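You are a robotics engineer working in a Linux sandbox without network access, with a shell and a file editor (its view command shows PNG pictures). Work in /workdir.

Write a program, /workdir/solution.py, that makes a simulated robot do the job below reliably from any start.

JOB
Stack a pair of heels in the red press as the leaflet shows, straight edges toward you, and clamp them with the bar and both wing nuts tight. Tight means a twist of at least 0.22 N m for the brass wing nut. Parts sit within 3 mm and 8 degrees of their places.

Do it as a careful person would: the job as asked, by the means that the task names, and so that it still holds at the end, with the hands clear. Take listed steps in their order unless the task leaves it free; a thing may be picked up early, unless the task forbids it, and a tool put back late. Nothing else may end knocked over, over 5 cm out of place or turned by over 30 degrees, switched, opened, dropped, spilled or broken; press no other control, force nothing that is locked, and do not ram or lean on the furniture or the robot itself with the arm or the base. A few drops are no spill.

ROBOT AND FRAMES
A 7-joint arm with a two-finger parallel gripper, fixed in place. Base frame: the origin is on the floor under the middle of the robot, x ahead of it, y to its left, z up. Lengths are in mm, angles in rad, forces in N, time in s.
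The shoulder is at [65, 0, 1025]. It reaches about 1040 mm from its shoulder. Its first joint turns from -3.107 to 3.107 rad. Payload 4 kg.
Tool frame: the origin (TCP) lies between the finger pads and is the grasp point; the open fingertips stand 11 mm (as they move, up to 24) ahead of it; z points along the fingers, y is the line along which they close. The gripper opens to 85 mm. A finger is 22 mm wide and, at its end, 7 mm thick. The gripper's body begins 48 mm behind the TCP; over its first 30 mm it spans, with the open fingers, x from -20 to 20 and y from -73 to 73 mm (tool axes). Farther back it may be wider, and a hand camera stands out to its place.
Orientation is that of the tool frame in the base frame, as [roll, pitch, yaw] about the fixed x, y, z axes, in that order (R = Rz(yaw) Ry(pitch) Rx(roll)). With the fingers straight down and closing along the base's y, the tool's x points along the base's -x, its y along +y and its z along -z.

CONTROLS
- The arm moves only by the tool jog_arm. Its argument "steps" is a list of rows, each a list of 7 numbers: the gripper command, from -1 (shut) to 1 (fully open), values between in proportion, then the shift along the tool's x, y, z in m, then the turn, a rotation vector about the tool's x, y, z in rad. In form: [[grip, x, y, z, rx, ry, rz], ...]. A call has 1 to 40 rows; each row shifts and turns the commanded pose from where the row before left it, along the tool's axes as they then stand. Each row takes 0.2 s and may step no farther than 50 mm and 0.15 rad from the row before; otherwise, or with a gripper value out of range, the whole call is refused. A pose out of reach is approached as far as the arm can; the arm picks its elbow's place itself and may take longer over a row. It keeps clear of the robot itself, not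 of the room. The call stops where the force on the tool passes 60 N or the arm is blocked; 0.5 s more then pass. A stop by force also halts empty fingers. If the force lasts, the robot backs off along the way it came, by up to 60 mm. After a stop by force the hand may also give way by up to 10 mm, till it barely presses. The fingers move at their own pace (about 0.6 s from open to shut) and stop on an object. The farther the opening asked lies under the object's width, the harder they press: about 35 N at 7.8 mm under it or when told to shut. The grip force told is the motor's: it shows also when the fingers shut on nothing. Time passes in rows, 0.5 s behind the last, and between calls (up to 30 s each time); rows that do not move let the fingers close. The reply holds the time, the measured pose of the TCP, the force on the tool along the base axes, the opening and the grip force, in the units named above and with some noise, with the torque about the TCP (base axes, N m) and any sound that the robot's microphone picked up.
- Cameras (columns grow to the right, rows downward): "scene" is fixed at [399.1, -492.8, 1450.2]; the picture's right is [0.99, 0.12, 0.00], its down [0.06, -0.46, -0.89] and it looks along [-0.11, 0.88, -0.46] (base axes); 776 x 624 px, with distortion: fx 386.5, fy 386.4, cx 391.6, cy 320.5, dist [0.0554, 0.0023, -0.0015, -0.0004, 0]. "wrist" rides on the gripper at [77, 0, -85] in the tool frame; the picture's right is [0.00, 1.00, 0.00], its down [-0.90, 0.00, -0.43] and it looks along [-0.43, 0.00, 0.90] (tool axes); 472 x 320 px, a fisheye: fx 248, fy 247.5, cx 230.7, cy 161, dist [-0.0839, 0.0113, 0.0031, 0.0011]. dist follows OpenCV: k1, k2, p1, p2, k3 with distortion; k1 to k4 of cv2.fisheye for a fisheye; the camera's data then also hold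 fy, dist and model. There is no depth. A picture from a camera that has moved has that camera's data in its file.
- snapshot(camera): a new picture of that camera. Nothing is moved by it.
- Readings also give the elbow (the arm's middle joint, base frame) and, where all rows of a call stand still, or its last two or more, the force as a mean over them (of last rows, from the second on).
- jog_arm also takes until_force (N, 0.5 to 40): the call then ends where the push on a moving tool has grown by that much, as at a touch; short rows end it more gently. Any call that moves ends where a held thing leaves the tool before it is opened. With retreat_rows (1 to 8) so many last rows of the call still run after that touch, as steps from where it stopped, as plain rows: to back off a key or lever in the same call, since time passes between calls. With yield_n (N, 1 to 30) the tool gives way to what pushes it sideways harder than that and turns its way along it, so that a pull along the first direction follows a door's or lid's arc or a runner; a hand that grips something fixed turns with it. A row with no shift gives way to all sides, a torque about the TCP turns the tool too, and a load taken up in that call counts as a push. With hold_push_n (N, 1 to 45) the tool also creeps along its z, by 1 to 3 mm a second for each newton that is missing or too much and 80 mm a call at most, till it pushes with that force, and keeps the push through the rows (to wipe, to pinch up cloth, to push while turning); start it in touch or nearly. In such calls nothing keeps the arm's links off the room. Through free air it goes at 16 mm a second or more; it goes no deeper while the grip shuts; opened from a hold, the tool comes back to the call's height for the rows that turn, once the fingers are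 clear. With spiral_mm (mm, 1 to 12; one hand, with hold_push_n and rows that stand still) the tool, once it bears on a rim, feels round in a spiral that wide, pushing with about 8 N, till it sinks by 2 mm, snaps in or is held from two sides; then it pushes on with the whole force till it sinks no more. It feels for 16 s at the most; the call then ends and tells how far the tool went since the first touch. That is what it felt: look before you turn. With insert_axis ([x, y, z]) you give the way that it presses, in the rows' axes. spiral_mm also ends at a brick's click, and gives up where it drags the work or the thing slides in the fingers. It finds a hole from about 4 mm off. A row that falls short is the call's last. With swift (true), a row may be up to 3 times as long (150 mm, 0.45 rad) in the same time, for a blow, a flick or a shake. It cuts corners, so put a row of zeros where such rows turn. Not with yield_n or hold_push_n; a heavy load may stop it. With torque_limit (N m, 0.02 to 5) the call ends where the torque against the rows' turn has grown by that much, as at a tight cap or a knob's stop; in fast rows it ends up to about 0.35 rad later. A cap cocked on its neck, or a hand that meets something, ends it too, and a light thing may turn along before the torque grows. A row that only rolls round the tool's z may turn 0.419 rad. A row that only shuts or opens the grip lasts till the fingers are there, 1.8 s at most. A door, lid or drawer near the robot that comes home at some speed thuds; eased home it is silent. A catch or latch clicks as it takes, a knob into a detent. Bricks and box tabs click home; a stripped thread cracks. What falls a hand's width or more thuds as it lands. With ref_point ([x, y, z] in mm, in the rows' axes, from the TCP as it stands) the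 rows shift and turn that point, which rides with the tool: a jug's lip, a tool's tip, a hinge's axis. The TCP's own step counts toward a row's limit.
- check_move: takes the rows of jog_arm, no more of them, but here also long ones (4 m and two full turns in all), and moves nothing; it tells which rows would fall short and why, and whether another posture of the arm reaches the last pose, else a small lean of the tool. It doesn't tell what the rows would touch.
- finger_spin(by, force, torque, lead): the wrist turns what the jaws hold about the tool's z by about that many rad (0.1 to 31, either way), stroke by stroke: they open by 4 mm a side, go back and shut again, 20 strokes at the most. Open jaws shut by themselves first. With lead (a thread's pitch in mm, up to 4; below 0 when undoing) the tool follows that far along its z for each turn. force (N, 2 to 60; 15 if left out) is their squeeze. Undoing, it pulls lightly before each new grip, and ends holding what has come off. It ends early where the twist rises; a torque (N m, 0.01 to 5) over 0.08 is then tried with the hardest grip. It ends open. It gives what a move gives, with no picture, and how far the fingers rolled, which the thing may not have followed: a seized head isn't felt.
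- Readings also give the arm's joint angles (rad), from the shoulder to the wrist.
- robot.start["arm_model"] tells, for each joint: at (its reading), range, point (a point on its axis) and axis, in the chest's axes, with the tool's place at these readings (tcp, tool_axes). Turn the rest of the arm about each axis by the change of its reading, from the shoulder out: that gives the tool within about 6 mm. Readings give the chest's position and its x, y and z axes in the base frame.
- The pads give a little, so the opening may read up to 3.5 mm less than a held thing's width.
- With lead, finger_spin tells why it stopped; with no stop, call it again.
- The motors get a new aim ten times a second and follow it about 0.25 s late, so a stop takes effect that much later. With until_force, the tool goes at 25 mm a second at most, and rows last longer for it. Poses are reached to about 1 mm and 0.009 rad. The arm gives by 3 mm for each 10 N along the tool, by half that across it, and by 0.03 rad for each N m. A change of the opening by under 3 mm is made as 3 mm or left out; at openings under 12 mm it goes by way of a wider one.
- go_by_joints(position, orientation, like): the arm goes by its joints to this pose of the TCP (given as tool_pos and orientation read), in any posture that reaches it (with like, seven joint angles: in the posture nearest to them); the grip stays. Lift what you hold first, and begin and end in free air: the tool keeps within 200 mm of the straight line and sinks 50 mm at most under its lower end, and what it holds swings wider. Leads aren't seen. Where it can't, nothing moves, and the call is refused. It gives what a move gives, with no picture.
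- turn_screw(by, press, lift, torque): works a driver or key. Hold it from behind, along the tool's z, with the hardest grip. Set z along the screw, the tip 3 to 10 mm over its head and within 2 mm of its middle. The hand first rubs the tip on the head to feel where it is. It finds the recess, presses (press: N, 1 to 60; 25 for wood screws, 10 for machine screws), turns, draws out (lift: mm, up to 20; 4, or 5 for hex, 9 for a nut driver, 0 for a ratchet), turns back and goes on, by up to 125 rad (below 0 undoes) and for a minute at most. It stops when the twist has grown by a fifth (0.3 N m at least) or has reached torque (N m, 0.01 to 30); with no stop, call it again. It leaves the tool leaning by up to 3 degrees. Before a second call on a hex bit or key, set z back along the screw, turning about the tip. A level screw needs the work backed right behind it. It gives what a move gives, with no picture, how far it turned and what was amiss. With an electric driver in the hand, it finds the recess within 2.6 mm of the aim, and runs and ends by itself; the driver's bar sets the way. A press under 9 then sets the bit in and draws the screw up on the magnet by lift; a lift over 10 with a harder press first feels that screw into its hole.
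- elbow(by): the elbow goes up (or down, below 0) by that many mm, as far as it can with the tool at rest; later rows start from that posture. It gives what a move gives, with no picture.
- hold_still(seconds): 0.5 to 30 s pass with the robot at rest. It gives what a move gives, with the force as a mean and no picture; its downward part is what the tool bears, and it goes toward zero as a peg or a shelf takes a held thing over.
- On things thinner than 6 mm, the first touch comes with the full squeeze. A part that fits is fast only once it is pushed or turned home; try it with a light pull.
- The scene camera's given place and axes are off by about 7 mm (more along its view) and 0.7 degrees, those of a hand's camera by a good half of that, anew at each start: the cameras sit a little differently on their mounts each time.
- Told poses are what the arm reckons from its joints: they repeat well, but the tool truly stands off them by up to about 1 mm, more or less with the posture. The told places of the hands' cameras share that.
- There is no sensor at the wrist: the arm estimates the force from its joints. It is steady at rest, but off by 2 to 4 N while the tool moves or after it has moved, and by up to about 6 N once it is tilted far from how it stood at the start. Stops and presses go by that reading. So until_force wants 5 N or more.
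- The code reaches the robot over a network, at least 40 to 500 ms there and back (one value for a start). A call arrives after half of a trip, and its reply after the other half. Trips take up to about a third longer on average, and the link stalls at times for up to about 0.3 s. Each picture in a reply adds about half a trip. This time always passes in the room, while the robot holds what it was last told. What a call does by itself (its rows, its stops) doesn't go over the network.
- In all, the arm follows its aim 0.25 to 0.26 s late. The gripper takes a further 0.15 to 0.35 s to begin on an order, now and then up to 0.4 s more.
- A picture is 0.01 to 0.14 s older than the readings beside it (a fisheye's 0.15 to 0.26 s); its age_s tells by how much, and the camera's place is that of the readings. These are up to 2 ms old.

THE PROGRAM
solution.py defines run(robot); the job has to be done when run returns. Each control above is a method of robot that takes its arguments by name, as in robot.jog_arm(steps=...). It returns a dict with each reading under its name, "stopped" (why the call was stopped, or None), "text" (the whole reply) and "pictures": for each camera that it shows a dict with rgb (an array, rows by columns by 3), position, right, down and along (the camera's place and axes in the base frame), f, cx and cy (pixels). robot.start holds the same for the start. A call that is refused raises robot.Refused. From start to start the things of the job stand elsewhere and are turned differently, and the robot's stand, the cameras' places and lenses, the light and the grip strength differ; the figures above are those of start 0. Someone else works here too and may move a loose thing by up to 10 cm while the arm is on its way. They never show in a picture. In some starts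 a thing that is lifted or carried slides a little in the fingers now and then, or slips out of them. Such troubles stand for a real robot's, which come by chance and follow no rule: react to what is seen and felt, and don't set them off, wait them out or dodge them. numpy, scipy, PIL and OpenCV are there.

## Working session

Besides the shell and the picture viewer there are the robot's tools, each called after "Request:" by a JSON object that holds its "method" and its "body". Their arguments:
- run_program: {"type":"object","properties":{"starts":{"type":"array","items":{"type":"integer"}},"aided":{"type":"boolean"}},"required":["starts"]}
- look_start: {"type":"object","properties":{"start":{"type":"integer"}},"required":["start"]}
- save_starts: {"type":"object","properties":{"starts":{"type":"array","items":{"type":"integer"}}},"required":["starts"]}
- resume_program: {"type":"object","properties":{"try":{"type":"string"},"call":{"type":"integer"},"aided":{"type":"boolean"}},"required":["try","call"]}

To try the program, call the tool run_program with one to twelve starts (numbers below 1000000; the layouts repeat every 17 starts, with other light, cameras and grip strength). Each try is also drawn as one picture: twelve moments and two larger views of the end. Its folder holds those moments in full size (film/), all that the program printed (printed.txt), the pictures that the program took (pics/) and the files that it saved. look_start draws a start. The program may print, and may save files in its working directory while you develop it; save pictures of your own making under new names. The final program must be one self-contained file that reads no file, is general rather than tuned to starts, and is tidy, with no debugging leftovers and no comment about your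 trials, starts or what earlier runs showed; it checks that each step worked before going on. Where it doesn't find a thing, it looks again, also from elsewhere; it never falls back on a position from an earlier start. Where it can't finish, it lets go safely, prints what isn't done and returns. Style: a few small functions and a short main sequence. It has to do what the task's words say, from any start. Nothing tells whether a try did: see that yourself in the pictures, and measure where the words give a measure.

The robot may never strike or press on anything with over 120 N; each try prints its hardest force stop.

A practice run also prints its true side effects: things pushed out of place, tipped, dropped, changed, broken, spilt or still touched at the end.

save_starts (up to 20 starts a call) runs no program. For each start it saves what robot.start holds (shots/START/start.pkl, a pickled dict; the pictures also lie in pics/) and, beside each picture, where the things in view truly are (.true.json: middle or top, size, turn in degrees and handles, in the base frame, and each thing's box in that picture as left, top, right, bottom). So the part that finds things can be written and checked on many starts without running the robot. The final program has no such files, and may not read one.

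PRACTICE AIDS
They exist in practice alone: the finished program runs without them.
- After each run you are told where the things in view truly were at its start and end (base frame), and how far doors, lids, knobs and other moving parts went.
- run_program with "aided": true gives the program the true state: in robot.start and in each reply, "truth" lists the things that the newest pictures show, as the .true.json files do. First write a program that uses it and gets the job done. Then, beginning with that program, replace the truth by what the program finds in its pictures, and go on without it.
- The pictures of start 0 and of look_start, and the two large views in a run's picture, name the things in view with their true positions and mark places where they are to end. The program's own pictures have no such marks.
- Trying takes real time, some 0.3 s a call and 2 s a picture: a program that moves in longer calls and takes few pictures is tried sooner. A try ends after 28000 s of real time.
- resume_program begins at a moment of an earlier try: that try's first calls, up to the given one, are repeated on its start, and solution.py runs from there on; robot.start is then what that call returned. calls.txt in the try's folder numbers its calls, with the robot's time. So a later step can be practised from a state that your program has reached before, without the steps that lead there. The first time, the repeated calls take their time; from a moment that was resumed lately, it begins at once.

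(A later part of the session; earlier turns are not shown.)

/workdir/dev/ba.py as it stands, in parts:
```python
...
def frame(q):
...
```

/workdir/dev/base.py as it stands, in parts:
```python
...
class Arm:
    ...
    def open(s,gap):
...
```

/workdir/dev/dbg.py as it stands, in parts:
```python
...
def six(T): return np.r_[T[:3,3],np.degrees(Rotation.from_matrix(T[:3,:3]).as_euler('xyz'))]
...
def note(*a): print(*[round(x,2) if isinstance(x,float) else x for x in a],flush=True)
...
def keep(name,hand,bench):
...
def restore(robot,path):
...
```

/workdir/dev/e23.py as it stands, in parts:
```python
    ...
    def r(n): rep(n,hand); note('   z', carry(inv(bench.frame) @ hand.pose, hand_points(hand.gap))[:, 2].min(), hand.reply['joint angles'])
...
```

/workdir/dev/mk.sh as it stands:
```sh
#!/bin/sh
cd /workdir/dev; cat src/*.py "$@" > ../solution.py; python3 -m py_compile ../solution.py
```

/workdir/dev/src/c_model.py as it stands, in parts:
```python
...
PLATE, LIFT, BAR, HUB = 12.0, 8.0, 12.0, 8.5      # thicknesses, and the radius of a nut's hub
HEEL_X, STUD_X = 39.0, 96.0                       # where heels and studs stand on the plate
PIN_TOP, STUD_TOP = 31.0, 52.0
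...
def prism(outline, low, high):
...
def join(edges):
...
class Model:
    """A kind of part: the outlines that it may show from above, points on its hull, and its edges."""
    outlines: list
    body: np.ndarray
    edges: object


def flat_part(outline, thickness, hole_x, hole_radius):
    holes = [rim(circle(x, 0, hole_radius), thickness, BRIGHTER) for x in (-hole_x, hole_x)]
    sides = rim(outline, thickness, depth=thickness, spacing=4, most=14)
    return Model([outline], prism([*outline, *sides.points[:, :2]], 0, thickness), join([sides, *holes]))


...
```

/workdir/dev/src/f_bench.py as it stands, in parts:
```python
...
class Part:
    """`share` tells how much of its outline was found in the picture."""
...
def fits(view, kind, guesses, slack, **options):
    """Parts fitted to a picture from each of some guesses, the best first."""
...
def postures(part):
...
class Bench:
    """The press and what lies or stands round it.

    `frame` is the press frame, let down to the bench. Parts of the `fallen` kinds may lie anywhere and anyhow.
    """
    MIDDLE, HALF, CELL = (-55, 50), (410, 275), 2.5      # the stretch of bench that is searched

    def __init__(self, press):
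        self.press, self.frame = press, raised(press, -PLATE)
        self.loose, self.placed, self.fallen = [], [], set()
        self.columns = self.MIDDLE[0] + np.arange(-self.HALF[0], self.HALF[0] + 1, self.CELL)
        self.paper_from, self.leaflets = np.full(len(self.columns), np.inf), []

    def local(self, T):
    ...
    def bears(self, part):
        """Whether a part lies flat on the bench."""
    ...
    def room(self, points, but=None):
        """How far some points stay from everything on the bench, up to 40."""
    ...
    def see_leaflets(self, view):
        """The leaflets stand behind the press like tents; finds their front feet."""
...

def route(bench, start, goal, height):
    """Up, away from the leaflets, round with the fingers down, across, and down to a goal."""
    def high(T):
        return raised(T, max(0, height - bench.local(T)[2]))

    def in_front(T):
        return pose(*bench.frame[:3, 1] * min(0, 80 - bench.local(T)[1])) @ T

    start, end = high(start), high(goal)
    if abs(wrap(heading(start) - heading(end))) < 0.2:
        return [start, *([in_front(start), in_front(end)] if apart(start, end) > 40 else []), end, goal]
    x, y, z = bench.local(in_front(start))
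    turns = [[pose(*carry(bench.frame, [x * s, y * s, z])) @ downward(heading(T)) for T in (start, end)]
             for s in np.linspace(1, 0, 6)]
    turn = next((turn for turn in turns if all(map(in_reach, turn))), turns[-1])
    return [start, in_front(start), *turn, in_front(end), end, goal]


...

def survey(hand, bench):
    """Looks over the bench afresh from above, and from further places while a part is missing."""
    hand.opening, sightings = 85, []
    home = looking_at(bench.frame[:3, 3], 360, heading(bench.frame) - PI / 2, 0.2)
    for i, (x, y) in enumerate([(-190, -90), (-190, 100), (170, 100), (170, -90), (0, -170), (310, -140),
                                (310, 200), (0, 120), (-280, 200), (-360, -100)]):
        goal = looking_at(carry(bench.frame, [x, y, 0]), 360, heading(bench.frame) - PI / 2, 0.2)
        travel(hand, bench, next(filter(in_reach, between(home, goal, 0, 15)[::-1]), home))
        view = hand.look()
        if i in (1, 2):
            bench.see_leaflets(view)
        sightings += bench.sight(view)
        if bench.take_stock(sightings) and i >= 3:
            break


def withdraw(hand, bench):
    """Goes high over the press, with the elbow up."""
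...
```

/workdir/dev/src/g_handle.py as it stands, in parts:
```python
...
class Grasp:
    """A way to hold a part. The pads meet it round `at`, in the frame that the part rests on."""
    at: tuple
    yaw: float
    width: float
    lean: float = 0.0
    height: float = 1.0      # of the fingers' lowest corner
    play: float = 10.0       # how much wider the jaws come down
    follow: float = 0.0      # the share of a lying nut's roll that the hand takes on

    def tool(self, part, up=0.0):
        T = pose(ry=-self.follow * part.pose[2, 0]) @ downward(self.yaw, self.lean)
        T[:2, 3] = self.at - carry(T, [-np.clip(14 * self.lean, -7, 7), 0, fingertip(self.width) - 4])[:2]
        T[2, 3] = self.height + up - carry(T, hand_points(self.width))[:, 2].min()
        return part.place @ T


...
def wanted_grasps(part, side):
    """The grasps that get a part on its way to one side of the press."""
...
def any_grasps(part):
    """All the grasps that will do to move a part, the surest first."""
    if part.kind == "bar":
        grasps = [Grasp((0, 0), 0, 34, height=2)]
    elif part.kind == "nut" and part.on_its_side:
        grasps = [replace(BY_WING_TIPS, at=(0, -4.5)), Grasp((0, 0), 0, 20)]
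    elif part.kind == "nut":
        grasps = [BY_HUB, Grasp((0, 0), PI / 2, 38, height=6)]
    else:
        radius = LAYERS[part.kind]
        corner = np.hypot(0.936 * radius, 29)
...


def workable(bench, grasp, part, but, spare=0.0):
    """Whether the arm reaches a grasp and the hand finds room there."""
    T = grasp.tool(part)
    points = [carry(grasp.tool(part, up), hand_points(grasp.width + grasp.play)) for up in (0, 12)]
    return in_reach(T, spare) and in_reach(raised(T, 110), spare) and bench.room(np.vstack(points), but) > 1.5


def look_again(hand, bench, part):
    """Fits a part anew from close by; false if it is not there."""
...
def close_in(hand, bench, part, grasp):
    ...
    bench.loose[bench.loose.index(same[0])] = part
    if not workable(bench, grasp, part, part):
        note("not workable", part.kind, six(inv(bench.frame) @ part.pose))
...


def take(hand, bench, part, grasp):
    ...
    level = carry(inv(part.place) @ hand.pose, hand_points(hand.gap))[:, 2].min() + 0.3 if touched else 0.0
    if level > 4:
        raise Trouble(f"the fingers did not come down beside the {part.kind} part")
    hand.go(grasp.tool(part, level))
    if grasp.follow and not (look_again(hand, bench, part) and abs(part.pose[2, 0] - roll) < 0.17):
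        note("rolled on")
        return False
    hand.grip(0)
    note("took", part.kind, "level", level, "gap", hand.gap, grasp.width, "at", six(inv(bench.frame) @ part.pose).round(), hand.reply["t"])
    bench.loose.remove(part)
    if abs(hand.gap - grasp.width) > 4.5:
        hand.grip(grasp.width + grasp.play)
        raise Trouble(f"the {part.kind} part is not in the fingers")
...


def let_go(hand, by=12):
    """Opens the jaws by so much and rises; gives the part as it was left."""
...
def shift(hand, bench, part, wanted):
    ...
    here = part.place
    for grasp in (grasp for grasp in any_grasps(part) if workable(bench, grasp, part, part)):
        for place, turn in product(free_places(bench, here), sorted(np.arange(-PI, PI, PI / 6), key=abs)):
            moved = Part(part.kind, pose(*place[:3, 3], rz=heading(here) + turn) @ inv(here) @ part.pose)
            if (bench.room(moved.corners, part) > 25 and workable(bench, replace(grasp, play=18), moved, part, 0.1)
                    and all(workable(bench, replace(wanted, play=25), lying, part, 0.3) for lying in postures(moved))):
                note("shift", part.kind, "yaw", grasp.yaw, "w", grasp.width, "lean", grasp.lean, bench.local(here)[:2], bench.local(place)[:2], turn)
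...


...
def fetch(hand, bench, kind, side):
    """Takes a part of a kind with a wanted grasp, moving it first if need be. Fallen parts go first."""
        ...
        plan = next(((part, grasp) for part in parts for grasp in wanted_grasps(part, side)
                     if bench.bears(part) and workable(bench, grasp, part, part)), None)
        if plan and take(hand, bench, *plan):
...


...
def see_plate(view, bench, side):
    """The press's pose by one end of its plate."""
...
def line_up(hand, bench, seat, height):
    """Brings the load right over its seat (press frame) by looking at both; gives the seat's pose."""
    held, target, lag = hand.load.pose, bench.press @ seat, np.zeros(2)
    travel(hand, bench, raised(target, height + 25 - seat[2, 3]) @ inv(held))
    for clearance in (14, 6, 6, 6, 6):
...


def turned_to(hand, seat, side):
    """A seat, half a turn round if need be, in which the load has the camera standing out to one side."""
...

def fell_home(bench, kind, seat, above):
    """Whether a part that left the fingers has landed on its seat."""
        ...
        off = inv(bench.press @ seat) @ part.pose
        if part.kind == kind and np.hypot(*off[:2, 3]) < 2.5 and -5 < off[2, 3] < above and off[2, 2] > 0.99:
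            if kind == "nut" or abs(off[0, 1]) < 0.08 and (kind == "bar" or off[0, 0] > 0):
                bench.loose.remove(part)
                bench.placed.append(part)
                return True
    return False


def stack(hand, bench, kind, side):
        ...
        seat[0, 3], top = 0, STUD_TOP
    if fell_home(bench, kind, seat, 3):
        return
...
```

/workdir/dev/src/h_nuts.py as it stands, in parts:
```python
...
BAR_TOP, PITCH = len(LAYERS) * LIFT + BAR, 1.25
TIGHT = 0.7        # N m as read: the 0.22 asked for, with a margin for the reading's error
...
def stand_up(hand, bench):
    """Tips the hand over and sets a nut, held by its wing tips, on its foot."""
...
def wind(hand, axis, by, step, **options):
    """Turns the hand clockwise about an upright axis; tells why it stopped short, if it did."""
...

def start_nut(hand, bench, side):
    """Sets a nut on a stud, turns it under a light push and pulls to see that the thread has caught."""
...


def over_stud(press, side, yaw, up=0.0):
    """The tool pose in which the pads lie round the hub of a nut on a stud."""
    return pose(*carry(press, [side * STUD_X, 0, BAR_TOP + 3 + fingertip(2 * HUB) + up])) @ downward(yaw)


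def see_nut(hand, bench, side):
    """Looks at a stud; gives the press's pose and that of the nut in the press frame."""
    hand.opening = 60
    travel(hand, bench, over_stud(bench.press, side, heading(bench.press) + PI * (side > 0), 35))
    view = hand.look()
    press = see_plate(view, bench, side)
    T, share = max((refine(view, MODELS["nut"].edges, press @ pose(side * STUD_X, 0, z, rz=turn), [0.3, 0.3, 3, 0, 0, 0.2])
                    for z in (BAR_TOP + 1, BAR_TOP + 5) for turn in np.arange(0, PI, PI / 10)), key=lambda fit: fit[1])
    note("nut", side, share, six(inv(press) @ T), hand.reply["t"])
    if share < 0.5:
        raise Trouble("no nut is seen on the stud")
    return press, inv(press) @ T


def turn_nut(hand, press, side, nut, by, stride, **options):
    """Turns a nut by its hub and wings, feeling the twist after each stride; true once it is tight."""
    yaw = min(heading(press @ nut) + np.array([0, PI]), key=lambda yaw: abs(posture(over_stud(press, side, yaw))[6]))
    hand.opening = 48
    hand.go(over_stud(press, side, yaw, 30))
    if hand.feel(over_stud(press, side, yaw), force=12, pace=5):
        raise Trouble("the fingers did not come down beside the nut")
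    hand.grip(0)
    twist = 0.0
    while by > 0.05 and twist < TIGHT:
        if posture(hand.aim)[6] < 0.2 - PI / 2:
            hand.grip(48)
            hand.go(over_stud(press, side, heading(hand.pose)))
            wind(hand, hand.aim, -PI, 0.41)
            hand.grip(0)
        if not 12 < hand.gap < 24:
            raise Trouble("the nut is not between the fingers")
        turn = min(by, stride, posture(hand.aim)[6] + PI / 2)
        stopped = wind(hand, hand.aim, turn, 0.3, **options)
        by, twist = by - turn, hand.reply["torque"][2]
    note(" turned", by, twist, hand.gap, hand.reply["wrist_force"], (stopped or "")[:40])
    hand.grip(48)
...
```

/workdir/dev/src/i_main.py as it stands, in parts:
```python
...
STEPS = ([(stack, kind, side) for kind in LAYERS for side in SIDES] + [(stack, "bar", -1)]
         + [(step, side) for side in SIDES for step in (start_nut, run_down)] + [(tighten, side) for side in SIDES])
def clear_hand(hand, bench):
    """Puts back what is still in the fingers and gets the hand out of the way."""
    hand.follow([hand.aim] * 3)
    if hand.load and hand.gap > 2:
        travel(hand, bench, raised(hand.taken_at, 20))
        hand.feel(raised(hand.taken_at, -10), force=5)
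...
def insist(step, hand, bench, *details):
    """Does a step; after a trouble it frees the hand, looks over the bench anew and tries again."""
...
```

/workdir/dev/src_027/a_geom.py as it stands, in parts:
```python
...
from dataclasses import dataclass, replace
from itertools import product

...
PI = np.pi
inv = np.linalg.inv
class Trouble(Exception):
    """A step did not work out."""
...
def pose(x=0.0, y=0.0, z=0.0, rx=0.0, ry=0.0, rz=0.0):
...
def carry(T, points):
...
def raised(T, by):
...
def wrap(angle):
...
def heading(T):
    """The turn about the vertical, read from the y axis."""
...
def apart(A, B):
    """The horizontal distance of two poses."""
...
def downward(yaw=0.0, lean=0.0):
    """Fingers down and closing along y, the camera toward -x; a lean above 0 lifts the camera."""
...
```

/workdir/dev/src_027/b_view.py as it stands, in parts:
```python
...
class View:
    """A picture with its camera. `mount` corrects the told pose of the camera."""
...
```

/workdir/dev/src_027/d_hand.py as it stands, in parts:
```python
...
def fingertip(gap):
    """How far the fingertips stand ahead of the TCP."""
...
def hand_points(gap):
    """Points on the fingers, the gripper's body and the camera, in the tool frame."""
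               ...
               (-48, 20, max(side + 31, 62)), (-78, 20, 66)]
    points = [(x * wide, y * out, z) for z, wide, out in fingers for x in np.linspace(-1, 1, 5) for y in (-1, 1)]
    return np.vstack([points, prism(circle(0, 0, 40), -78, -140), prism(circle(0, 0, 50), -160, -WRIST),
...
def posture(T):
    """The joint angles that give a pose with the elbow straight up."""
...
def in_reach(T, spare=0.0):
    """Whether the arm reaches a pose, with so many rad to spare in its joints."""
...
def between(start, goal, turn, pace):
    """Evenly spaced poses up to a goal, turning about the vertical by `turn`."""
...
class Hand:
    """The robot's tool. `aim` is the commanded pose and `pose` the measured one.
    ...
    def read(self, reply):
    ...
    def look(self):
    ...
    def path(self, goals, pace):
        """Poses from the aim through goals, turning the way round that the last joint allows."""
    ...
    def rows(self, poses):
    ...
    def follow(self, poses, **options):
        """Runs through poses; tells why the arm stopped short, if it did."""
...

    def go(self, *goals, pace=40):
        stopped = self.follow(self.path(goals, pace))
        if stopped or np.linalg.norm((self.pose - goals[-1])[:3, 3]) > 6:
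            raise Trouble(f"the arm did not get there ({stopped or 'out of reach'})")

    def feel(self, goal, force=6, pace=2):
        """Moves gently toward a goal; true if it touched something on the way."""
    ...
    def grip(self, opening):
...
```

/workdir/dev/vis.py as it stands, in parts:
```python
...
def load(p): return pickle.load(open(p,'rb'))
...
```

View /tmp/a.png

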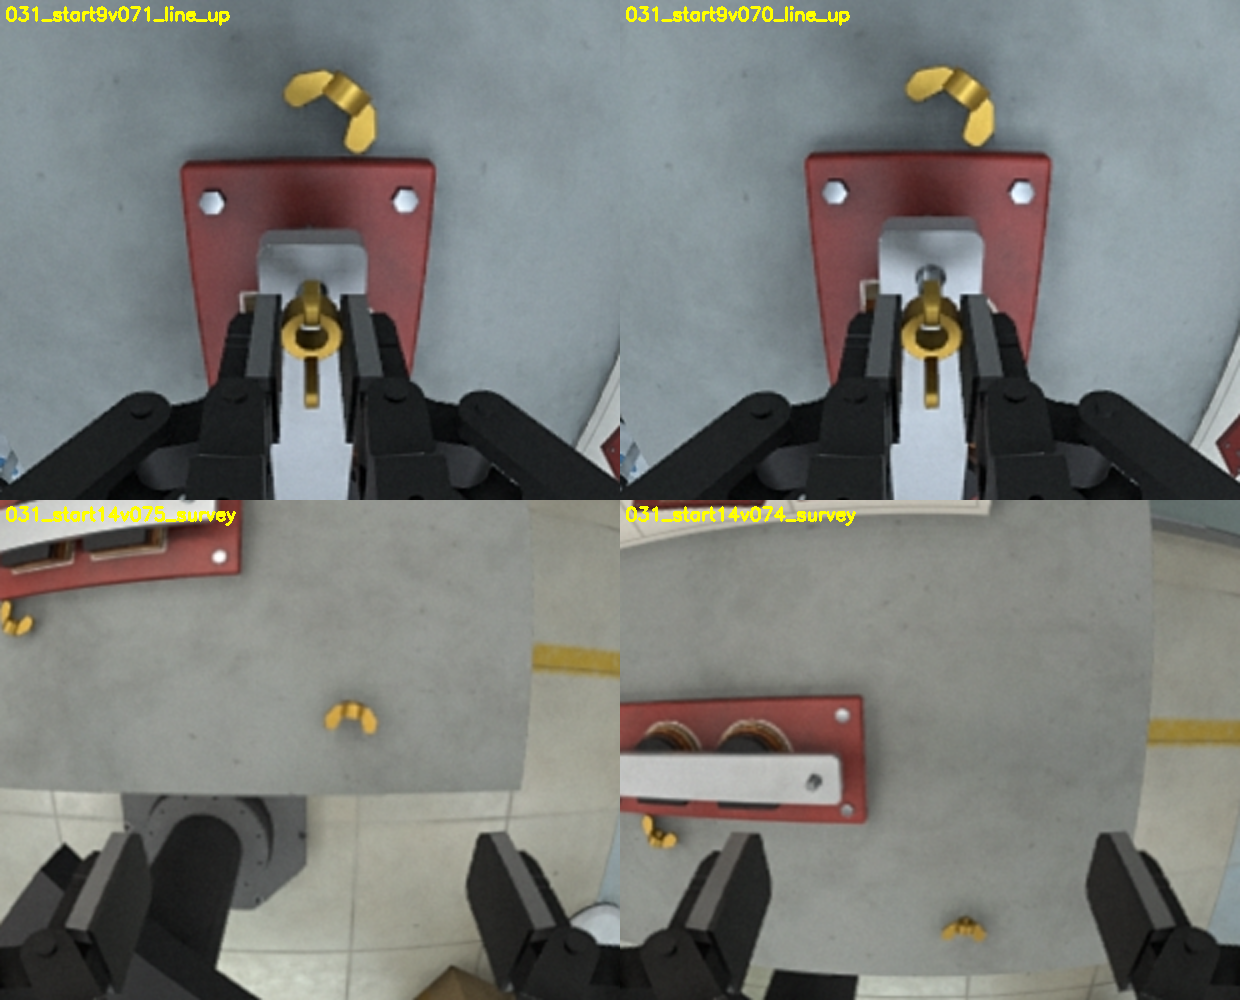

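```bash
cd /workdir/dev && cp -r src src_031 && python3 - <<'E'
def sub(p,*pairs):
    s=open('src/'+p).read()
    for a,b in pairs:
        assert s.count(a)==1,(p,a,s.count(a))
        s=s.replace(a,b)
    open('src/'+p,'w').write(s)

sub('c_model.py',('''    return Model([outline], prism([*outline, *sides.points[:, :2]], 0, thickness), join([sides, *holes]))''',
'''    body = prism([*outline, *sides.points[:, :2], *sides.points[::2, :2] * [1, 0.3]], 0, thickness)
    return Model([outline], body, join([sides, *holes]))'''),
('the outlines that it may show from above, points on its hull, and its edges','the outlines that it may show from above, points on its faces, and its edges'))

sub('d_hand.py',('np.linspace(-1, 1, 5)','np.linspace(-1, 1, 9)'),
('''    def go(self, *goals, pace=40):
        stopped = self.follow(self.path(goals, pace))
        if stopped or np.linalg.norm((self.pose - goals[-1])[:3, 3]) > 6:
            raise Trouble(f"the arm did not get there ({stopped or 'out of reach'})")
''','''    def complete(self, poses):
        stopped = self.follow(poses)
        if stopped or np.linalg.norm((self.pose - poses[-1])[:3, 3]) > 6:
            raise Trouble(f"the arm did not get there ({stopped or 'out of reach'})")

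    def go(self, *goals):
        self.complete(self.path(goals, 40))
'''))

s=open('src/f_bench.py').read()
a=s.index('def route('); b=s.index('def survey(')
s=s[:a]+'''HEIGHTS = (125, 110, 95, 80, 65, 50)      # of the TCP over the bench; the first clears all but the leaflets


def route(bench, start, goal):
    """Way points high over the bench: away from the leaflets, round with the fingers down, and across."""
    def high(T):
        return raised(T, max(0, HEIGHTS[0] - bench.local(T)[2]))

    def in_front(T):
        return pose(*bench.frame[:3, 1] * min(0, 80 - bench.local(T)[1])) @ T

    start, end = high(start), high(goal)
    if abs(wrap(heading(start) - heading(end))) < 0.2:
        ways = [in_front(start), in_front(end)] if apart(start, end) > 40 else []
    else:
        x, y, z = bench.local(in_front(start))
        turns = [[pose(*carry(bench.frame, [x * s, y * s, z])) @ downward(heading(T)) for T in (start, end)]
                 for s in np.linspace(1, 0, 6)]
        ways = [in_front(start), *next((turn for turn in turns if all(map(in_reach, turn))), turns[-1]), in_front(end)]
    return [start] + [T for T, last in zip(ways + [end], [start] + ways) if not np.allclose(T, last)]


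def let_down(bench, poses, points):
    """A row of poses, as low as some points of the tool stay clear, and with gentle slopes."""
    def at(T, height):
        return raised(T, height - bench.local(T)[2])

    def lowest(T):
        clear = takewhile(lambda h: in_reach(at(T, h)) and bench.room(carry(at(T, h), points)) > 12, HEIGHTS)
        return min(clear, default=HEIGHTS[0])

    heights, index = np.array([lowest(T) for T in poses]), np.arange(len(poses))
    return [at(T, np.max(heights - 30 * np.maximum(abs(index - i) - 1, 0))) for i, T in enumerate(poses)]


def travel(hand, bench, goal):
    """Goes to a pose over the top of things; a load is carried no higher than it needs to be."""
    ways = route(bench, hand.aim, goal)
    if not hand.load:
        return hand.go(*ways, *([] if np.allclose(ways[-1], goal) else [goal]))
    across = hand.path(ways, 25)[len(hand.path(ways[:1], 25)) - 1:]
    across = let_down(bench, across, np.vstack([hand_points(hand.gap), hand.load.corners]))
    hand.complete(hand.path(across[:1], 40) + across + between(across[-1], goal, 0, 25))


'''+s[b:]
s=s.replace('''        self.loose, self.placed, self.fallen = [], [], set()
''','''        self.loose, self.placed, self.fallen, self.misses = [], [], set(), []
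''').replace('''Parts of the `fallen` kinds may lie anywhere and anyhow.
''','''Parts of the `fallen` kinds may lie anywhere and anyhow.
    `misses` are the tool poses at which a grasp has failed.
''')
open('src/f_bench.py','w').write(s)
sub('a_geom.py',('import product','import product, takewhile'))

sub('g_handle.py',
('''    follow: float = 0.0      # the share of a lying nut's roll that the hand takes on
''','''    follow: float = 0.0      # the share of a lying nut's roll that the hand takes on
    doubt: float = 4.5       # how far the shut jaws may be off the width
'''),
('Grasp((0, 0), 0, 20)]','Grasp((0, 0), 0, 20, doubt=12)]'),
('''def workable(bench, grasp, part, but, spare=0.0):
    """Whether the arm reaches a grasp and the hand finds room there."""
    T = grasp.tool(part)
    points = [carry(grasp.tool(part, up), hand_points(grasp.width + grasp.play)) for up in (0, 12)]
    return in_reach(T, spare) and in_reach(raised(T, 110), spare) and bench.room(np.vstack(points), but) > 1.5
''','''def workable(bench, grasp, part, but, margin, spare=0.0):
    """Whether the arm reaches a grasp, the hand finds room there, and it has not failed before."""
    T = grasp.tool(part)
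    points = [carry(raised(T, up), hand_points(grasp.width + grasp.play)) for up in (0, 12)]
    return (in_reach(T, spare) and in_reach(raised(T, 110), spare) and bench.room(np.vstack(points), but) > margin
            and not any(np.all(abs(T - miss) < [0.22, 0.22, 0.22, 5]) for miss in bench.misses))
'''),
('if not workable(bench, grasp, part, part):','if not workable(bench, grasp, part, part, 1.0):'),
('''    if level > 4:
        raise Trouble(f"the fingers did not come down beside the {part.kind} part")
    hand.go(grasp.tool(part, level))
    if grasp.follow and not (look_again(hand, bench, part) and abs(part.pose[2, 0] - roll) < 0.17):
        note("rolled on")
        return False
''','''    if level > 4:
        note("missed", part.kind, level, six(inv(bench.frame) @ goal))
        bench.misses.append(goal)
    else:
        hand.go(grasp.tool(part, level))
    if level > 4 or grasp.follow and not (look_again(hand, bench, part) and abs(part.pose[2, 0] - roll) < 0.17):
        note("backing off")
        hand.go(grasp.tool(part, 30))
        return False
'''),
('''    if abs(hand.gap - grasp.width) > 4.5:
''','''    if abs(hand.gap - grasp.width) > grasp.doubt:
        bench.misses.append(goal)
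'''),
('''    for grasp in (grasp for grasp in any_grasps(part) if workable(bench, grasp, part, part)):
''','''    grasps = product((4, 1.5), any_grasps(part))
    for grasp in (grasp for margin, grasp in grasps if workable(bench, grasp, part, part, margin)):
'''),
('''            if (bench.room(moved.corners, part) > 25 and workable(bench, replace(grasp, play=18), moved, part, 0.1)
                    and all(workable(bench, replace(wanted, play=25), lying, part, 0.3) for lying in postures(moved))):''',
'''            if (bench.room(moved.corners, part) > 25 and workable(bench, grasp, moved, part, 6, 0.1)
                    and all(workable(bench, wanted, lying, part, 9, 0.3) for lying in postures(moved))):'''),
('if bench.bears(part) and workable(bench, grasp, part, part)), None)','if bench.bears(part) and workable(bench, grasp, part, part, 2.5)), None)'),
('raised(target, height + 25 - seat[2, 3])','raised(target, height + 18 - seat[2, 3])'),
('''def fell_home(bench, kind, seat, above):''','''def fell_home(bench, kind, seat):'''),
('''        if part.kind == kind and np.hypot(*off[:2, 3]) < 2.5 and -5 < off[2, 3] < above and off[2, 2] > 0.99:
            if kind == "nut" or abs(off[0, 1]) < 0.08 and (kind == "bar" or off[0, 0] > 0):
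                bench.loose.remove(part)
                bench.placed.append(part)
                return True
''','''        square = off[2, 2] > 0.99 and abs(off[0, 1]) < 0.08 and (kind == "bar" or off[0, 0] > 0)
        if part.kind == kind and square and np.hypot(*off[:2, 3]) < 2.5 and -5 < off[2, 3] < 3:
            bench.loose.remove(part)
            bench.placed.append(part)
            return True
'''),
('fell_home(bench, kind, seat, 3)','fell_home(bench, kind, seat)'))

s=open('src/h_nuts.py').read()
a=s.index('def start_nut(')
s=s[:a]+'''def over_stud(press, side, yaw, up=0.0):
    """The tool pose in which the pads lie round the hub of a nut on a stud."""
    return pose(*carry(press, [side * STUD_X, 0, BAR_TOP + 3 + fingertip(2 * HUB) + up])) @ downward(yaw)


def see_nut(hand, bench, side):
    """Looks at a stud; gives the press's pose and that of the nut in the press frame, or None for no nut."""
    hand.opening = 60
    travel(hand, bench, over_stud(bench.press, side, heading(bench.press) + PI * (side > 0), 35))
    view = hand.look()
    press = see_plate(view, bench, side)
    guesses = [press @ pose(side * STUD_X, 0, BAR_TOP + z, rz=turn) for z in (1, 5) for turn in np.arange(0, PI, PI / 10)]
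    nut = fits(view, "nut", guesses, lambda guess: [0.3, 0.3, 3, 0, 0, 0.2])[0]
    note("nut", side, nut.share, six(inv(press) @ nut.pose), hand.reply["t"])
    return press, inv(press) @ nut.pose if nut.share > 0.55 else None


def grip_nut(hand, press, side, nut):
    """Grips a nut that sits on its stud."""
    if nut is None:
        raise Trouble("no nut is seen on the stud")
    yaw = min(heading(press @ nut) + np.array([0, PI]), key=lambda yaw: abs(posture(over_stud(press, side, yaw))[6]))
    hand.opening = 48
    hand.go(over_stud(press, side, yaw, 30))
    if hand.feel(over_stud(press, side, yaw), force=12, pace=5):
        raise Trouble("the fingers did not come down beside the nut")
    hand.grip(0)


def fetch_upright(hand, bench, side):
    """Takes a nut by its hub, standing it on its foot first if it lies on its side."""
    for _ in range(4):
        fetch(hand, bench, "nut", side)
        if not Part("nut", hand.pose @ hand.load.pose).on_its_side:
            return
        stand_up(hand, bench)
    raise Trouble("no nut stays on its foot")


def thread_catches(hand, stud):
    """Turns the held nut on a stud under a light push, and pulls to see whether the thread holds it."""
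    hand.feel(raised(hand.aim, -16), pace=1)
    note("touch", six(inv(stud) @ hand.pose @ hand.load.pose), hand.reply["joint angles"])
    wind(hand, stud, np.clip(hand.reply["joint angles"][6] + 2.6, 0.5, 2), 0.14, hold_push_n=10, torque_limit=0.6)
    note("wound", six(inv(stud) @ hand.pose @ hand.load.pose), hand.reply["wrist_force"], hand.reply["stopped"])
    height = hand.pose[2, 3]
    hand.feel(raised(hand.aim, 20), force=10, pace=1)
    note("pulled", hand.pose[2, 3] - height, hand.reply["wrist_force"], (hand.reply["stopped"] or "")[:50])
    return hand.pose[2, 3] < height + 3


def start_nut(hand, bench, side):
    """Gets a nut onto the thread of a stud. After a trouble one may be sitting there already."""
    seat = pose(side * STUD_X, 0, BAR_TOP)
    press, nut = see_nut(hand, bench, side) if "nut" in bench.fallen else (bench.press, None)
    if nut is None:
        fetch_upright(hand, bench, side)
        stud = line_up(hand, bench, turned_to(hand, seat, side), STUD_TOP)
    else:
        grip_nut(hand, press, side, nut)
        stud, hand.load, hand.taken_at = press @ seat, Part("nut", inv(hand.pose) @ press @ nut), hand.pose
        bench.loose = [part for part in bench.loose if apart(part.place, stud) > 30]
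    for _ in range(3):
        if thread_catches(hand, stud):
            bench.placed.append(let_go(hand, 30))
            return
        stud = line_up(hand, bench, turned_to(hand, seat, side), STUD_TOP)
        wind(hand, stud, hand.reply["joint angles"][6] - 1.5, 0.14)
    raise Trouble("the nut's thread did not catch")


def turn_nut(hand, press, side, by, stride, **options):
    """Turns the gripped nut, feeling the twist after each stride, and lets go; true once it is tight."""
    twist = 0.0
    while by > 0.05 and twist < TIGHT:
        if posture(hand.aim)[6] < 0.2 - PI / 2:
            hand.grip(48)
            hand.go(over_stud(press, side, heading(hand.pose)))
            wind(hand, hand.aim, -PI, 0.41)
            hand.grip(0)
        if not 12 < hand.gap < 24:
            raise Trouble("the nut is not between the fingers")
        turn = min(by, stride, posture(hand.aim)[6] + PI / 2)
        wind(hand, hand.aim, turn, 0.3, **options)
        by, twist = by - turn, hand.reply["torque"][2]
    note(" turned", by, twist, hand.gap, hand.reply["wrist_force"])
    hand.grip(48)
    hand.go(raised(hand.aim, 40))
    return twist >= TIGHT


def run_down(hand, bench, side):
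    """Spins a nut down till it all but touches the bar."""
    for _ in range(4):
        press, nut = see_nut(hand, bench, side)
        if nut is not None and nut[2, 3] < BAR_TOP + 0.7:
            return
        grip_nut(hand, press, side, nut)
        by = (nut[2, 3] - BAR_TOP + 0.4) / PITCH * 2 * PI
        if turn_nut(hand, press, side, by, PI, torque_limit=TIGHT) and nut[2, 3] < BAR_TOP + 2:
            return
    raise Trouble("the nut does not run down")


def tighten(hand, bench, side):
    press, nut = see_nut(hand, bench, side)
    grip_nut(hand, press, side, nut)
    tight = turn_nut(hand, press, side, 6 * PI, 0.15)
    _, nut = see_nut(hand, bench, side)
    if not tight or nut is None or nut[2, 3] > BAR_TOP + 2:
        raise Trouble("the nut does not come tight on the bar")
'''
open('src/h_nuts.py','w').write(s)

sub('i_main.py',('''    if hand.load and hand.gap > 2:
''','''    if hand.load and hand.gap > 2 and not hand.feel(raised(hand.aim, 30), force=20, pace=3):
'''))
E
cat t23.py; cat t22.py; cat held.py
```

```text
from t21 import *
import lib
from held import RUNS
rng=np.random.default_rng(0); hs=[]; bad=0; t=time.time()
for run in RUNS:
    d=pickle.load(open(f'../runs/{run}/state_step0.pkl','rb')); b=Bench(d['press']); b.loose=[Part(*p) for p in d['loose']]
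    for f in sorted(glob.glob(f'../runs/{run}/v*_survey.pkl'))[1:3]:
        v=load(f); b.see_leaflets(View(v['pic'],v['offset'],v['mount']))
    for part in [p for p in b.loose if p.kind!='nut']:
        for side in (-1,1):
            g=next((g for g in wanted_grasps(part,side) if workable(b,g,part,part)),None)
            if not g: continue
            h=Hand.__new__(Hand); h.aim=h.pose=g.tool(part); h.gap=g.width; h.reply={'joint angles':posture(h.aim)}; h.load=Part(part.kind,inv(h.aim)@part.pose)
            def go(*ways):
                ps=h.path(ways,40); q=np.array([posture(T) for T in ps])
                hs.append((round(b.local(ways[0])[2]),len(ps),abs(np.unwrap(q[:,6])).max(),q[:,3].min(),q[:,3].max()))
            h.go=go; loose=b.loose; b.loose=[p for p in loose if p is not part]
            seat=turned_to(h,pose(side*HEEL_X*(part.kind!='bar'),0,0),side)
            travel(h,b,raised(b.press@seat,(52 if part.kind=='bar' else 31)+25)@inv(h.load.pose)); b.loose=loose
hs=np.array(hs); print(len(hs),time.time()-t,np.unique(hs[:,0],return_counts=True),hs[:,1].mean(),hs[:,2].max(),hs[:,3].min(),hs[:,4].max())
from t21 import *
import lib
from held import RUNS
class Done(Exception): pass
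def stop(*a,**k): raise Done()
lib.take=stop; lib.travel=stop; lib.note=lambda *a:None
class H: pass
rng=np.random.default_rng(int(sys.argv[2])); kindsel=sys.argv[1]; N=int(sys.argv[3])
im=np.full((600,900,3),255,np.uint8); px=lambda x,y:(int(x+500),int(350-y)); tot={}
for run in RUNS:
    d=pickle.load(open(f'../runs/{run}/state_step0.pkl','rb')); b=Bench(d['press'])
    for f in sorted(glob.glob(f'../runs/{run}/v*_survey.pkl'))[1:3]:
        v=load(f); b.see_leaflets(View(v['pic'],v['offset'],v['mount']))
    allp=[Part(*p) for p in d['loose']]
    keep=[p for p in allp if {'cream':True,'nut':p.kind=='nut','bar':p.kind in('nut','bar')}[kindsel]]
    if kindsel!='cream':
        b.placed=[Part(k,b.press@pose(s*HEEL_X,0,8*i)) for i,k in enumerate(LAYERS) for s in (-1,1)]+([Part('bar',b.press@pose(z=32))] if kindsel=='nut' else [])
    n=0; t=time.time()
    while n<N:
        old=rng.choice([p for p in keep if p.kind==kindsel]); b.loose=[p for p in keep if p is not old]
        r=rng.uniform(30,110); a=rng.uniform(0,7); x,y=b.local(old.place)[:2]+[r*np.cos(a),r*np.sin(a)]
        place=b.frame@pose(x,y,rz=rng.uniform(-PI,PI))
        part=Part(kindsel,lying_at(place)[rng.integers(3)] if kindsel=='nut' else place)
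        if not(-440<x<340 and -205<y<320) or b.room(np.vstack([part.corners,part.middle])+[0,0,2])<2 or any(distance(o.corners,part.corners)<1 for o in b.loose): continue
        b.loose.append(part); n+=1; res='none'
        try:
            w=wanted_grasps(part,1)
            if any(workable(b,g,part,part) for g in w): res='direct'
            else:
                res='shift'; shift(H(),b,part,w[0]); res='nudge'; nudge(H(),b,part); res='none'
        except Done: pass
        tot[res]=tot.get(res,0)+1
        cv2.circle(im,px(x,y),4,{'direct':(0,200,0),'shift':(0,0,255),'nudge':(255,160,0),'none':(255,0,0)}[res],-1)
        if res in('none','nudge'): print(run,res,round(x),round(y),round(np.degrees(heading(inv(b.frame)@place))),'r',round(np.hypot(*(place[:2,3]-SHOULDER[:2]))))
cv2.rectangle(im,px(-125,50),px(125,-50),(0,0,0)); cv2.rectangle(im,px(-210,370),px(210,180),(0,0,0)); cv2.rectangle(im,px(-700,370),px(-335,180),(0,0,0))
print(tot); save(f'/tmp/mc_{kindsel}.png',im)
from lib import *
import re
def held_views(runs):
    """(file, kind, side, share, slip, outcome z) for every line_up view"""
    out=[]
    for run in runs:
        fs=sorted(glob.glob(f'../runs/{run}/v*_line_up.pkl')); i=0; step=0; pend=[]
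        for l in open(f'../runs/{run}/printed.txt'):
            m=re.match(r'KEEP step(\d+)',l)
            if m: step=int(m.group(1))
            if l.startswith(' line_up'):
                kind=(['cream']*2+['orange']*2+['brown']*2+['black']*2+['bar']+['nut']*6)[step]
                side=-1 if step in(8,9) else 1 if step==11 else (-1,1)[step%2]
                nums=[float(x) for x in re.findall(r'-?\d+\.?\d*',l.replace('line_up',''))]
                out.append(dict(f=fs[i],run=run,kind=kind,side=side,share=nums[0],slip=np.array(nums[1:7]),step=step)); i+=1
    return out
RUNS=['025_start0','025_start1','025_start2']+[f'027_start{s}' for s in (3,4,5,6,7,8)]
```

```bash
cd /workdir/dev && cat > t23.py <<'E'
from t21 import *
import lib
from held import RUNS
RUNS=RUNS+[f'031_start{s}' for s in range(9,17)]
hs=[]; t=time.time(); allh=[]
for run in RUNS:
    d=pickle.load(open(f'../runs/{run}/state_step0.pkl','rb')); b=Bench(d['press']); b.loose=[Part(*p) for p in d['loose']]
    for f in sorted(glob.glob(f'../runs/{run}/v*_survey.pkl'))[1:3]:
        v=load(f); b.see_leaflets(View(v['pic'],v['offset'],v['mount']))
    for part in [p for p in b.loose if p.kind!='nut']:
        for side in (-1,1):
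            g=next((g for g in wanted_grasps(part,side) if workable(b,g,part,part,2.5)),None)
            if not g: continue
            h=Hand.__new__(Hand); h.aim=h.pose=g.tool(part); h.gap=g.width; h.opening=0; h.reply={'joint angles':posture(h.aim)}; h.load=Part(part.kind,inv(h.aim)@part.pose)
            def go(ps):
                q=np.array([posture(T) for T in ps]); r=np.array(h.rows(ps)); z=[round(b.local(T)[2]) for T in ps]; allh.extend(z)
                pts=np.vstack([hand_points(h.gap),h.load.corners])
                fine=[T for A,B in zip(ps[1:-2],ps[2:-1]) for T in between(A,B,wrap(heading(B)-heading(A)),4)]
                hs.append((len(ps),abs(np.unwrap(q[:,6])).max(),q[:,3].min(),q[:,3].max(),np.linalg.norm(r[:,1:4],axis=1).max()*1000,np.linalg.norm(r[:,4:],axis=1).max(),min(b.room(carry(T,pts)) for T in fine)))
                if len(hs)%25==0: print(part.kind,z)
            h.complete=go; loose=b.loose; b.loose=[p for p in loose if p is not part]
            seat=turned_to(h,pose(side*HEEL_X*(part.kind!='bar'),0,0),side)
            travel(h,b,raised(b.press@seat,(52 if part.kind=='bar' else 31)+18)@inv(h.load.pose)); b.loose=loose
hs=np.array(hs); print(len(hs),time.time()-t,hs.mean(0),hs.min(0),hs.max(0),np.percentile(allh,[10,25,50,75,90]))
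E
python3 t23.py; sed -i 's/workable(b,g,part,part) for g in w/workable(b,g,part,part,2.5) for g in w/' t22.py; (python3 t22.py cream 1 25 | tail -8 ) & (python3 t22.py nut 2 25 | tail -12) & (python3 t22.py bar 3 15 | tail -8) ; wait
```

```text
bar [50, 50, 50, 50, 50, 50, 50, 50, 50, 50, 50, 50, 50, 50, 50, 50, 50, 50, 50, 50, 50, 50, 50, 50, 50, 50, 50, 50, 50, 50, 80, 110, 110, 110, 107]
brown [50, 50, 50, 50, 50, 50, 50, 50, 50, 50, 50, 50, 50, 50, 80, 110, 110, 110, 110, 110, 110, 80, 80, 80, 82]
orange [50, 50, 50, 50, 50, 50, 50, 50, 50, 50, 50, 50, 50, 65, 65, 80, 80, 80, 80, 80, 80, 81]
cream [50, 50, 50, 50, 50, 50, 50, 50, 50, 50, 50, 50, 50, 50, 50, 50, 50, 50, 50, 50, 50, 50, 50, 50, 80, 110, 110, 110, 110, 110, 110, 96, 81]
orange [50, 50, 50, 50, 50, 50, 50, 50, 50, 50, 50, 50, 50, 50, 50, 50, 50, 50, 50, 50, 50, 50, 50, 80, 110, 110, 110, 110, 80, 80, 80, 80, 81]
cream [50, 50, 50, 50, 50, 50, 50, 50, 50, 50, 50, 50, 50, 50, 50, 50, 50, 50, 50, 50, 50, 50, 50, 50, 50, 50, 50, 50, 50, 50, 65, 80, 80, 80, 80, 80, 80, 80, 80, 81]
cream [50, 50, 50, 50, 50, 50, 50, 50, 50, 50, 50, 50, 50, 50, 50, 80, 110, 110, 110, 110, 110, 110, 96, 81]
black [50, 50, 50, 50, 50, 50, 50, 50, 80, 110, 110, 110, 110, 110, 110, 96, 82]
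bar [50, 50, 50, 50, 50, 50, 50, 50, 50, 65, 80, 110, 110, 110, 107]
225 58.864611864089966 [28.11  1.94  1.33  1.7  37.46  0.12 16.97] [ 8.    1.2   0.61  1.17 28.88  0.   10.42] [52.    2.7   1.93  2.34 39.82  0.14 25.21] [ 50.  50.  50.  80. 110.]
027_start3 nudge 81 -75 8 r 409
027_start3 nudge -58 -76 2 r 403
{'direct': 131, 'nudge': 2, 'shift': 2}
027_start5 none 271 243 -103 r 729
{'shift': 75, 'direct': 149, 'none': 1}
027_start5 none -168 160 -147 r 709
027_start6 none 20 155 -8 r 634
027_start7 none -95 162 -160 r 763
027_start7 none -59 160 120 r 753
{'direct': 132, 'shift': 89, 'none': 4}
```

```bash
cd /workdir/dev && cat > e24.py <<'E'

def run(robot):
    hand,bench=restore(robot,'031_start11/state_trouble332')
    clear_hand(hand,bench); survey(hand,bench)
    note([(p.kind, *six(inv(bench.frame)@p.pose).round().astype(int).tolist(), round(float(p.share),2)) for p in bench.loose])
    for step,*d in STEPS[9:]+[(tighten,-1),(tighten,1)]:
        insist(step,hand,bench,*d)
        keep(step.__name__+str(d[0]),hand,bench)
    withdraw(hand,bench)
E
./mk.sh dbg.py e24.py
```

```text
(no output)
```

Request:
{"method": "resume_program", "body": {"try": "031_start11", "call": 332}}

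```text
start 11: the program ran to its end; ended at 1182 s after 339 calls; force stops 0; side effects: none; picture: runs/034_start11/film.png
truly, at the start (base frame, mm): cream heel lift middle [254.0, 713.0, 744.0], turned -106.0 degrees; cream heel lift middle [446.0, 181.0, 744.0], turned 146.0 degrees; orange heel lift middle [516.0, 307.0, 744.0], turned 53.0 degrees; orange heel lift middle [69.0, 602.0, 744.0], turned 3.0 degrees; brown heel lift middle [149.0, 487.0, 744.0], turned 48.0 degrees; brown heel lift middle [554.0, 213.0, 744.0], turned 55.0 degrees; black top piece middle [512.0, 456.0, 744.0], turned 54.0 degrees; black top piece middle [102.0, 757.0, 744.0], turned -36.0 degrees; press bar middle [310.0, 312.0, 746.0], turned 126.0 degrees; brass wing nut middle [226.0, 612.0, 748.0], turned -172.0 degrees; brass wing nut middle [357.0, 547.0, 748.0], turned -3.0 degrees
truly, at the end (base frame, mm): cream heel lift middle [391.0, 415.0, 756.0], turned -45.0 degrees; cream heel lift middle [337.0, 470.0, 756.0], turned -45.0 degrees; orange heel lift middle [392.0, 414.0, 764.0], turned -45.0 degrees; orange heel lift middle [336.0, 470.0, 764.0], turned -45.0 degrees; brown heel lift middle [336.0, 470.0, 772.0], turned -45.0 degrees; brown heel lift middle [391.0, 414.0, 772.0], turned -45.0 degrees; black top piece middle [335.0, 469.0, 780.0], turned -45.0 degrees; black top piece middle [390.0, 413.0, 780.0], turned -45.0 degrees; press bar middle [363.0, 440.0, 790.0], turned -45.0 degrees; brass wing nut middle [295.0, 508.0, 806.0], turned -133.0 degrees; brass wing nut middle [431.0, 373.0, 806.0], turned 164.0 degrees; heel leaflet middle [556.0, 634.0, 873.0], turned -45.0 degrees
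.8    0.15  50.13   0.     0.   134.73] 617.5
 turned 0.0 0.01 16.8 [1.0, 0.2, -1.5]
nut -1 0.87 [-95.88   0.08  43.7    0.     0.    60.52] 729.8
KEEP run_down-1 425 729.8
nut 1 0.02 [96.   -0.   49.31  0.    0.   91.58] 738.4
shift nut yaw 3.14 w 20 lean 0.3 [-79.09  74.48] [-180.   40.] 2.62
near nut 0.98 [  0.15   0.2    0.07  -0.1   -1.05 -19.77]
missed nut 6.23 [-81.74  70.23  25.57 180.   -17.19  41.32]
backing off
shift nut yaw 0 w 20 lean -0.3 [-80.23  71.56] [-180.   40.] 2.62
near nut 0.88 [-1.12  0.34  0.06  0.92  0.45 -0.36]
took nut level -1.07 gap 9.9 20 at [-87.  79.   9.  90.  19.  42.] 775.5
near nut 0.69 [-0.53  0.29  0.36  0.06  1.99 -4.49]
near nut 0.81 [ 0.27 -0.36 -0.18 -0.77 -0.88  1.8 ]
took nut level -0.75 gap 37.9 38 at [-179.   32.    8.   90.   20. -168.] 809.9
stand [ -90. -135.] 3.14 [-1.64  0.06  1.97 20.83  2.29 81.89] 824.4
near nut 0.93 [ 0.34  0.04 -0.02  0.    0.   -0.14]
took nut level -0.56 gap 16.8 17.0 at [ -96. -135.   -0.    0.    0.   78.] 850.2
 load 0.84 0.87 [ 0.66  0.14 -0.44] [ 1.57  0.16 -1.51 -0.13 -0.2   0.13]
 line_up off [-0.49 -0.   23.19 -0.29  0.4   0.1 ] lag [-0.49  0.7 ]
 load 0.81 0.82 [ 0.5  -0.17 -0.31] [ 0.93 -0.18 -0.85 -0.34 -0.11  0.17]
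 line_up off [-0.31 -0.31 15.33 -0.47  0.12  0.16] lag [-0.71  0.6 ]
touch [ 0.46  0.21  6.73 -0.42  0.12  0.11] [0.944, 0.735, 0.267, 1.536, -0.23, 0.897, -1.384]
wound [  0.07  -0.15   6.43  -0.19  -0.18 -69.79] [-3.3, -2.7, 11.1] None
pulled 0.0 [-0.8, -0.4, -1.9] stopped in row 12: the force on the tool changed b
KEEP start_nut1 497 876.8
nut 1 0.8 [ 95.77   0.06  50.32   0.     0.   110.97] 893.3
 turned 0.0 0.09 16.8 [-1.4, -4.0, -1.0]
nut 1 0.76 [ 95.87   0.01  43.79   0.     0.   148.85] 1022.0
KEEP run_down1 567 1022.0
nut -1 0.83 [-95.88   0.03  43.62   0.     0.    60.09] 1030.5
 turned 15.7 1.0 17.2 [1.0, -1.6, -0.6]
nut -1 0.83 [-95.93  -0.03  43.35   0.     0.    92.63] 1070.3
KEEP tighten-1 603 1070.3
nut 1 0.79 [ 95.88   0.01  43.66   0.     0.   148.92] 1086.6
 turned 16.45 0.78 16.8 [0.2, 1.5, 1.0]
nut 1 0.84 [95.85  0.   43.31  0.    0.   41.4 ] 1112.0
KEEP tighten1 633 1112.0
nut -1 0.84 [-95.91  -0.02  43.56   0.     0.    92.25] 1120.5
 turned 18.25 1.03 18.1 [-1.6, 2.4, -0.6]
nut -1 0.82 [-95.91   0.03  43.43   0.     0.    91.6 ] 1138.7
KEEP tighten-1 648 1138.7
nut 1 0.87 [95.85  0.04 43.41  0.    0.   41.48] 1147.3
 turned 18.1 0.73 16.8 [2.1, 2.9, 0.0]
nut 1 0.79 [95.9   0.08 43.36  0.    0.   28.89] 1173.0
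KEEP tighten1 668 1173.0
```

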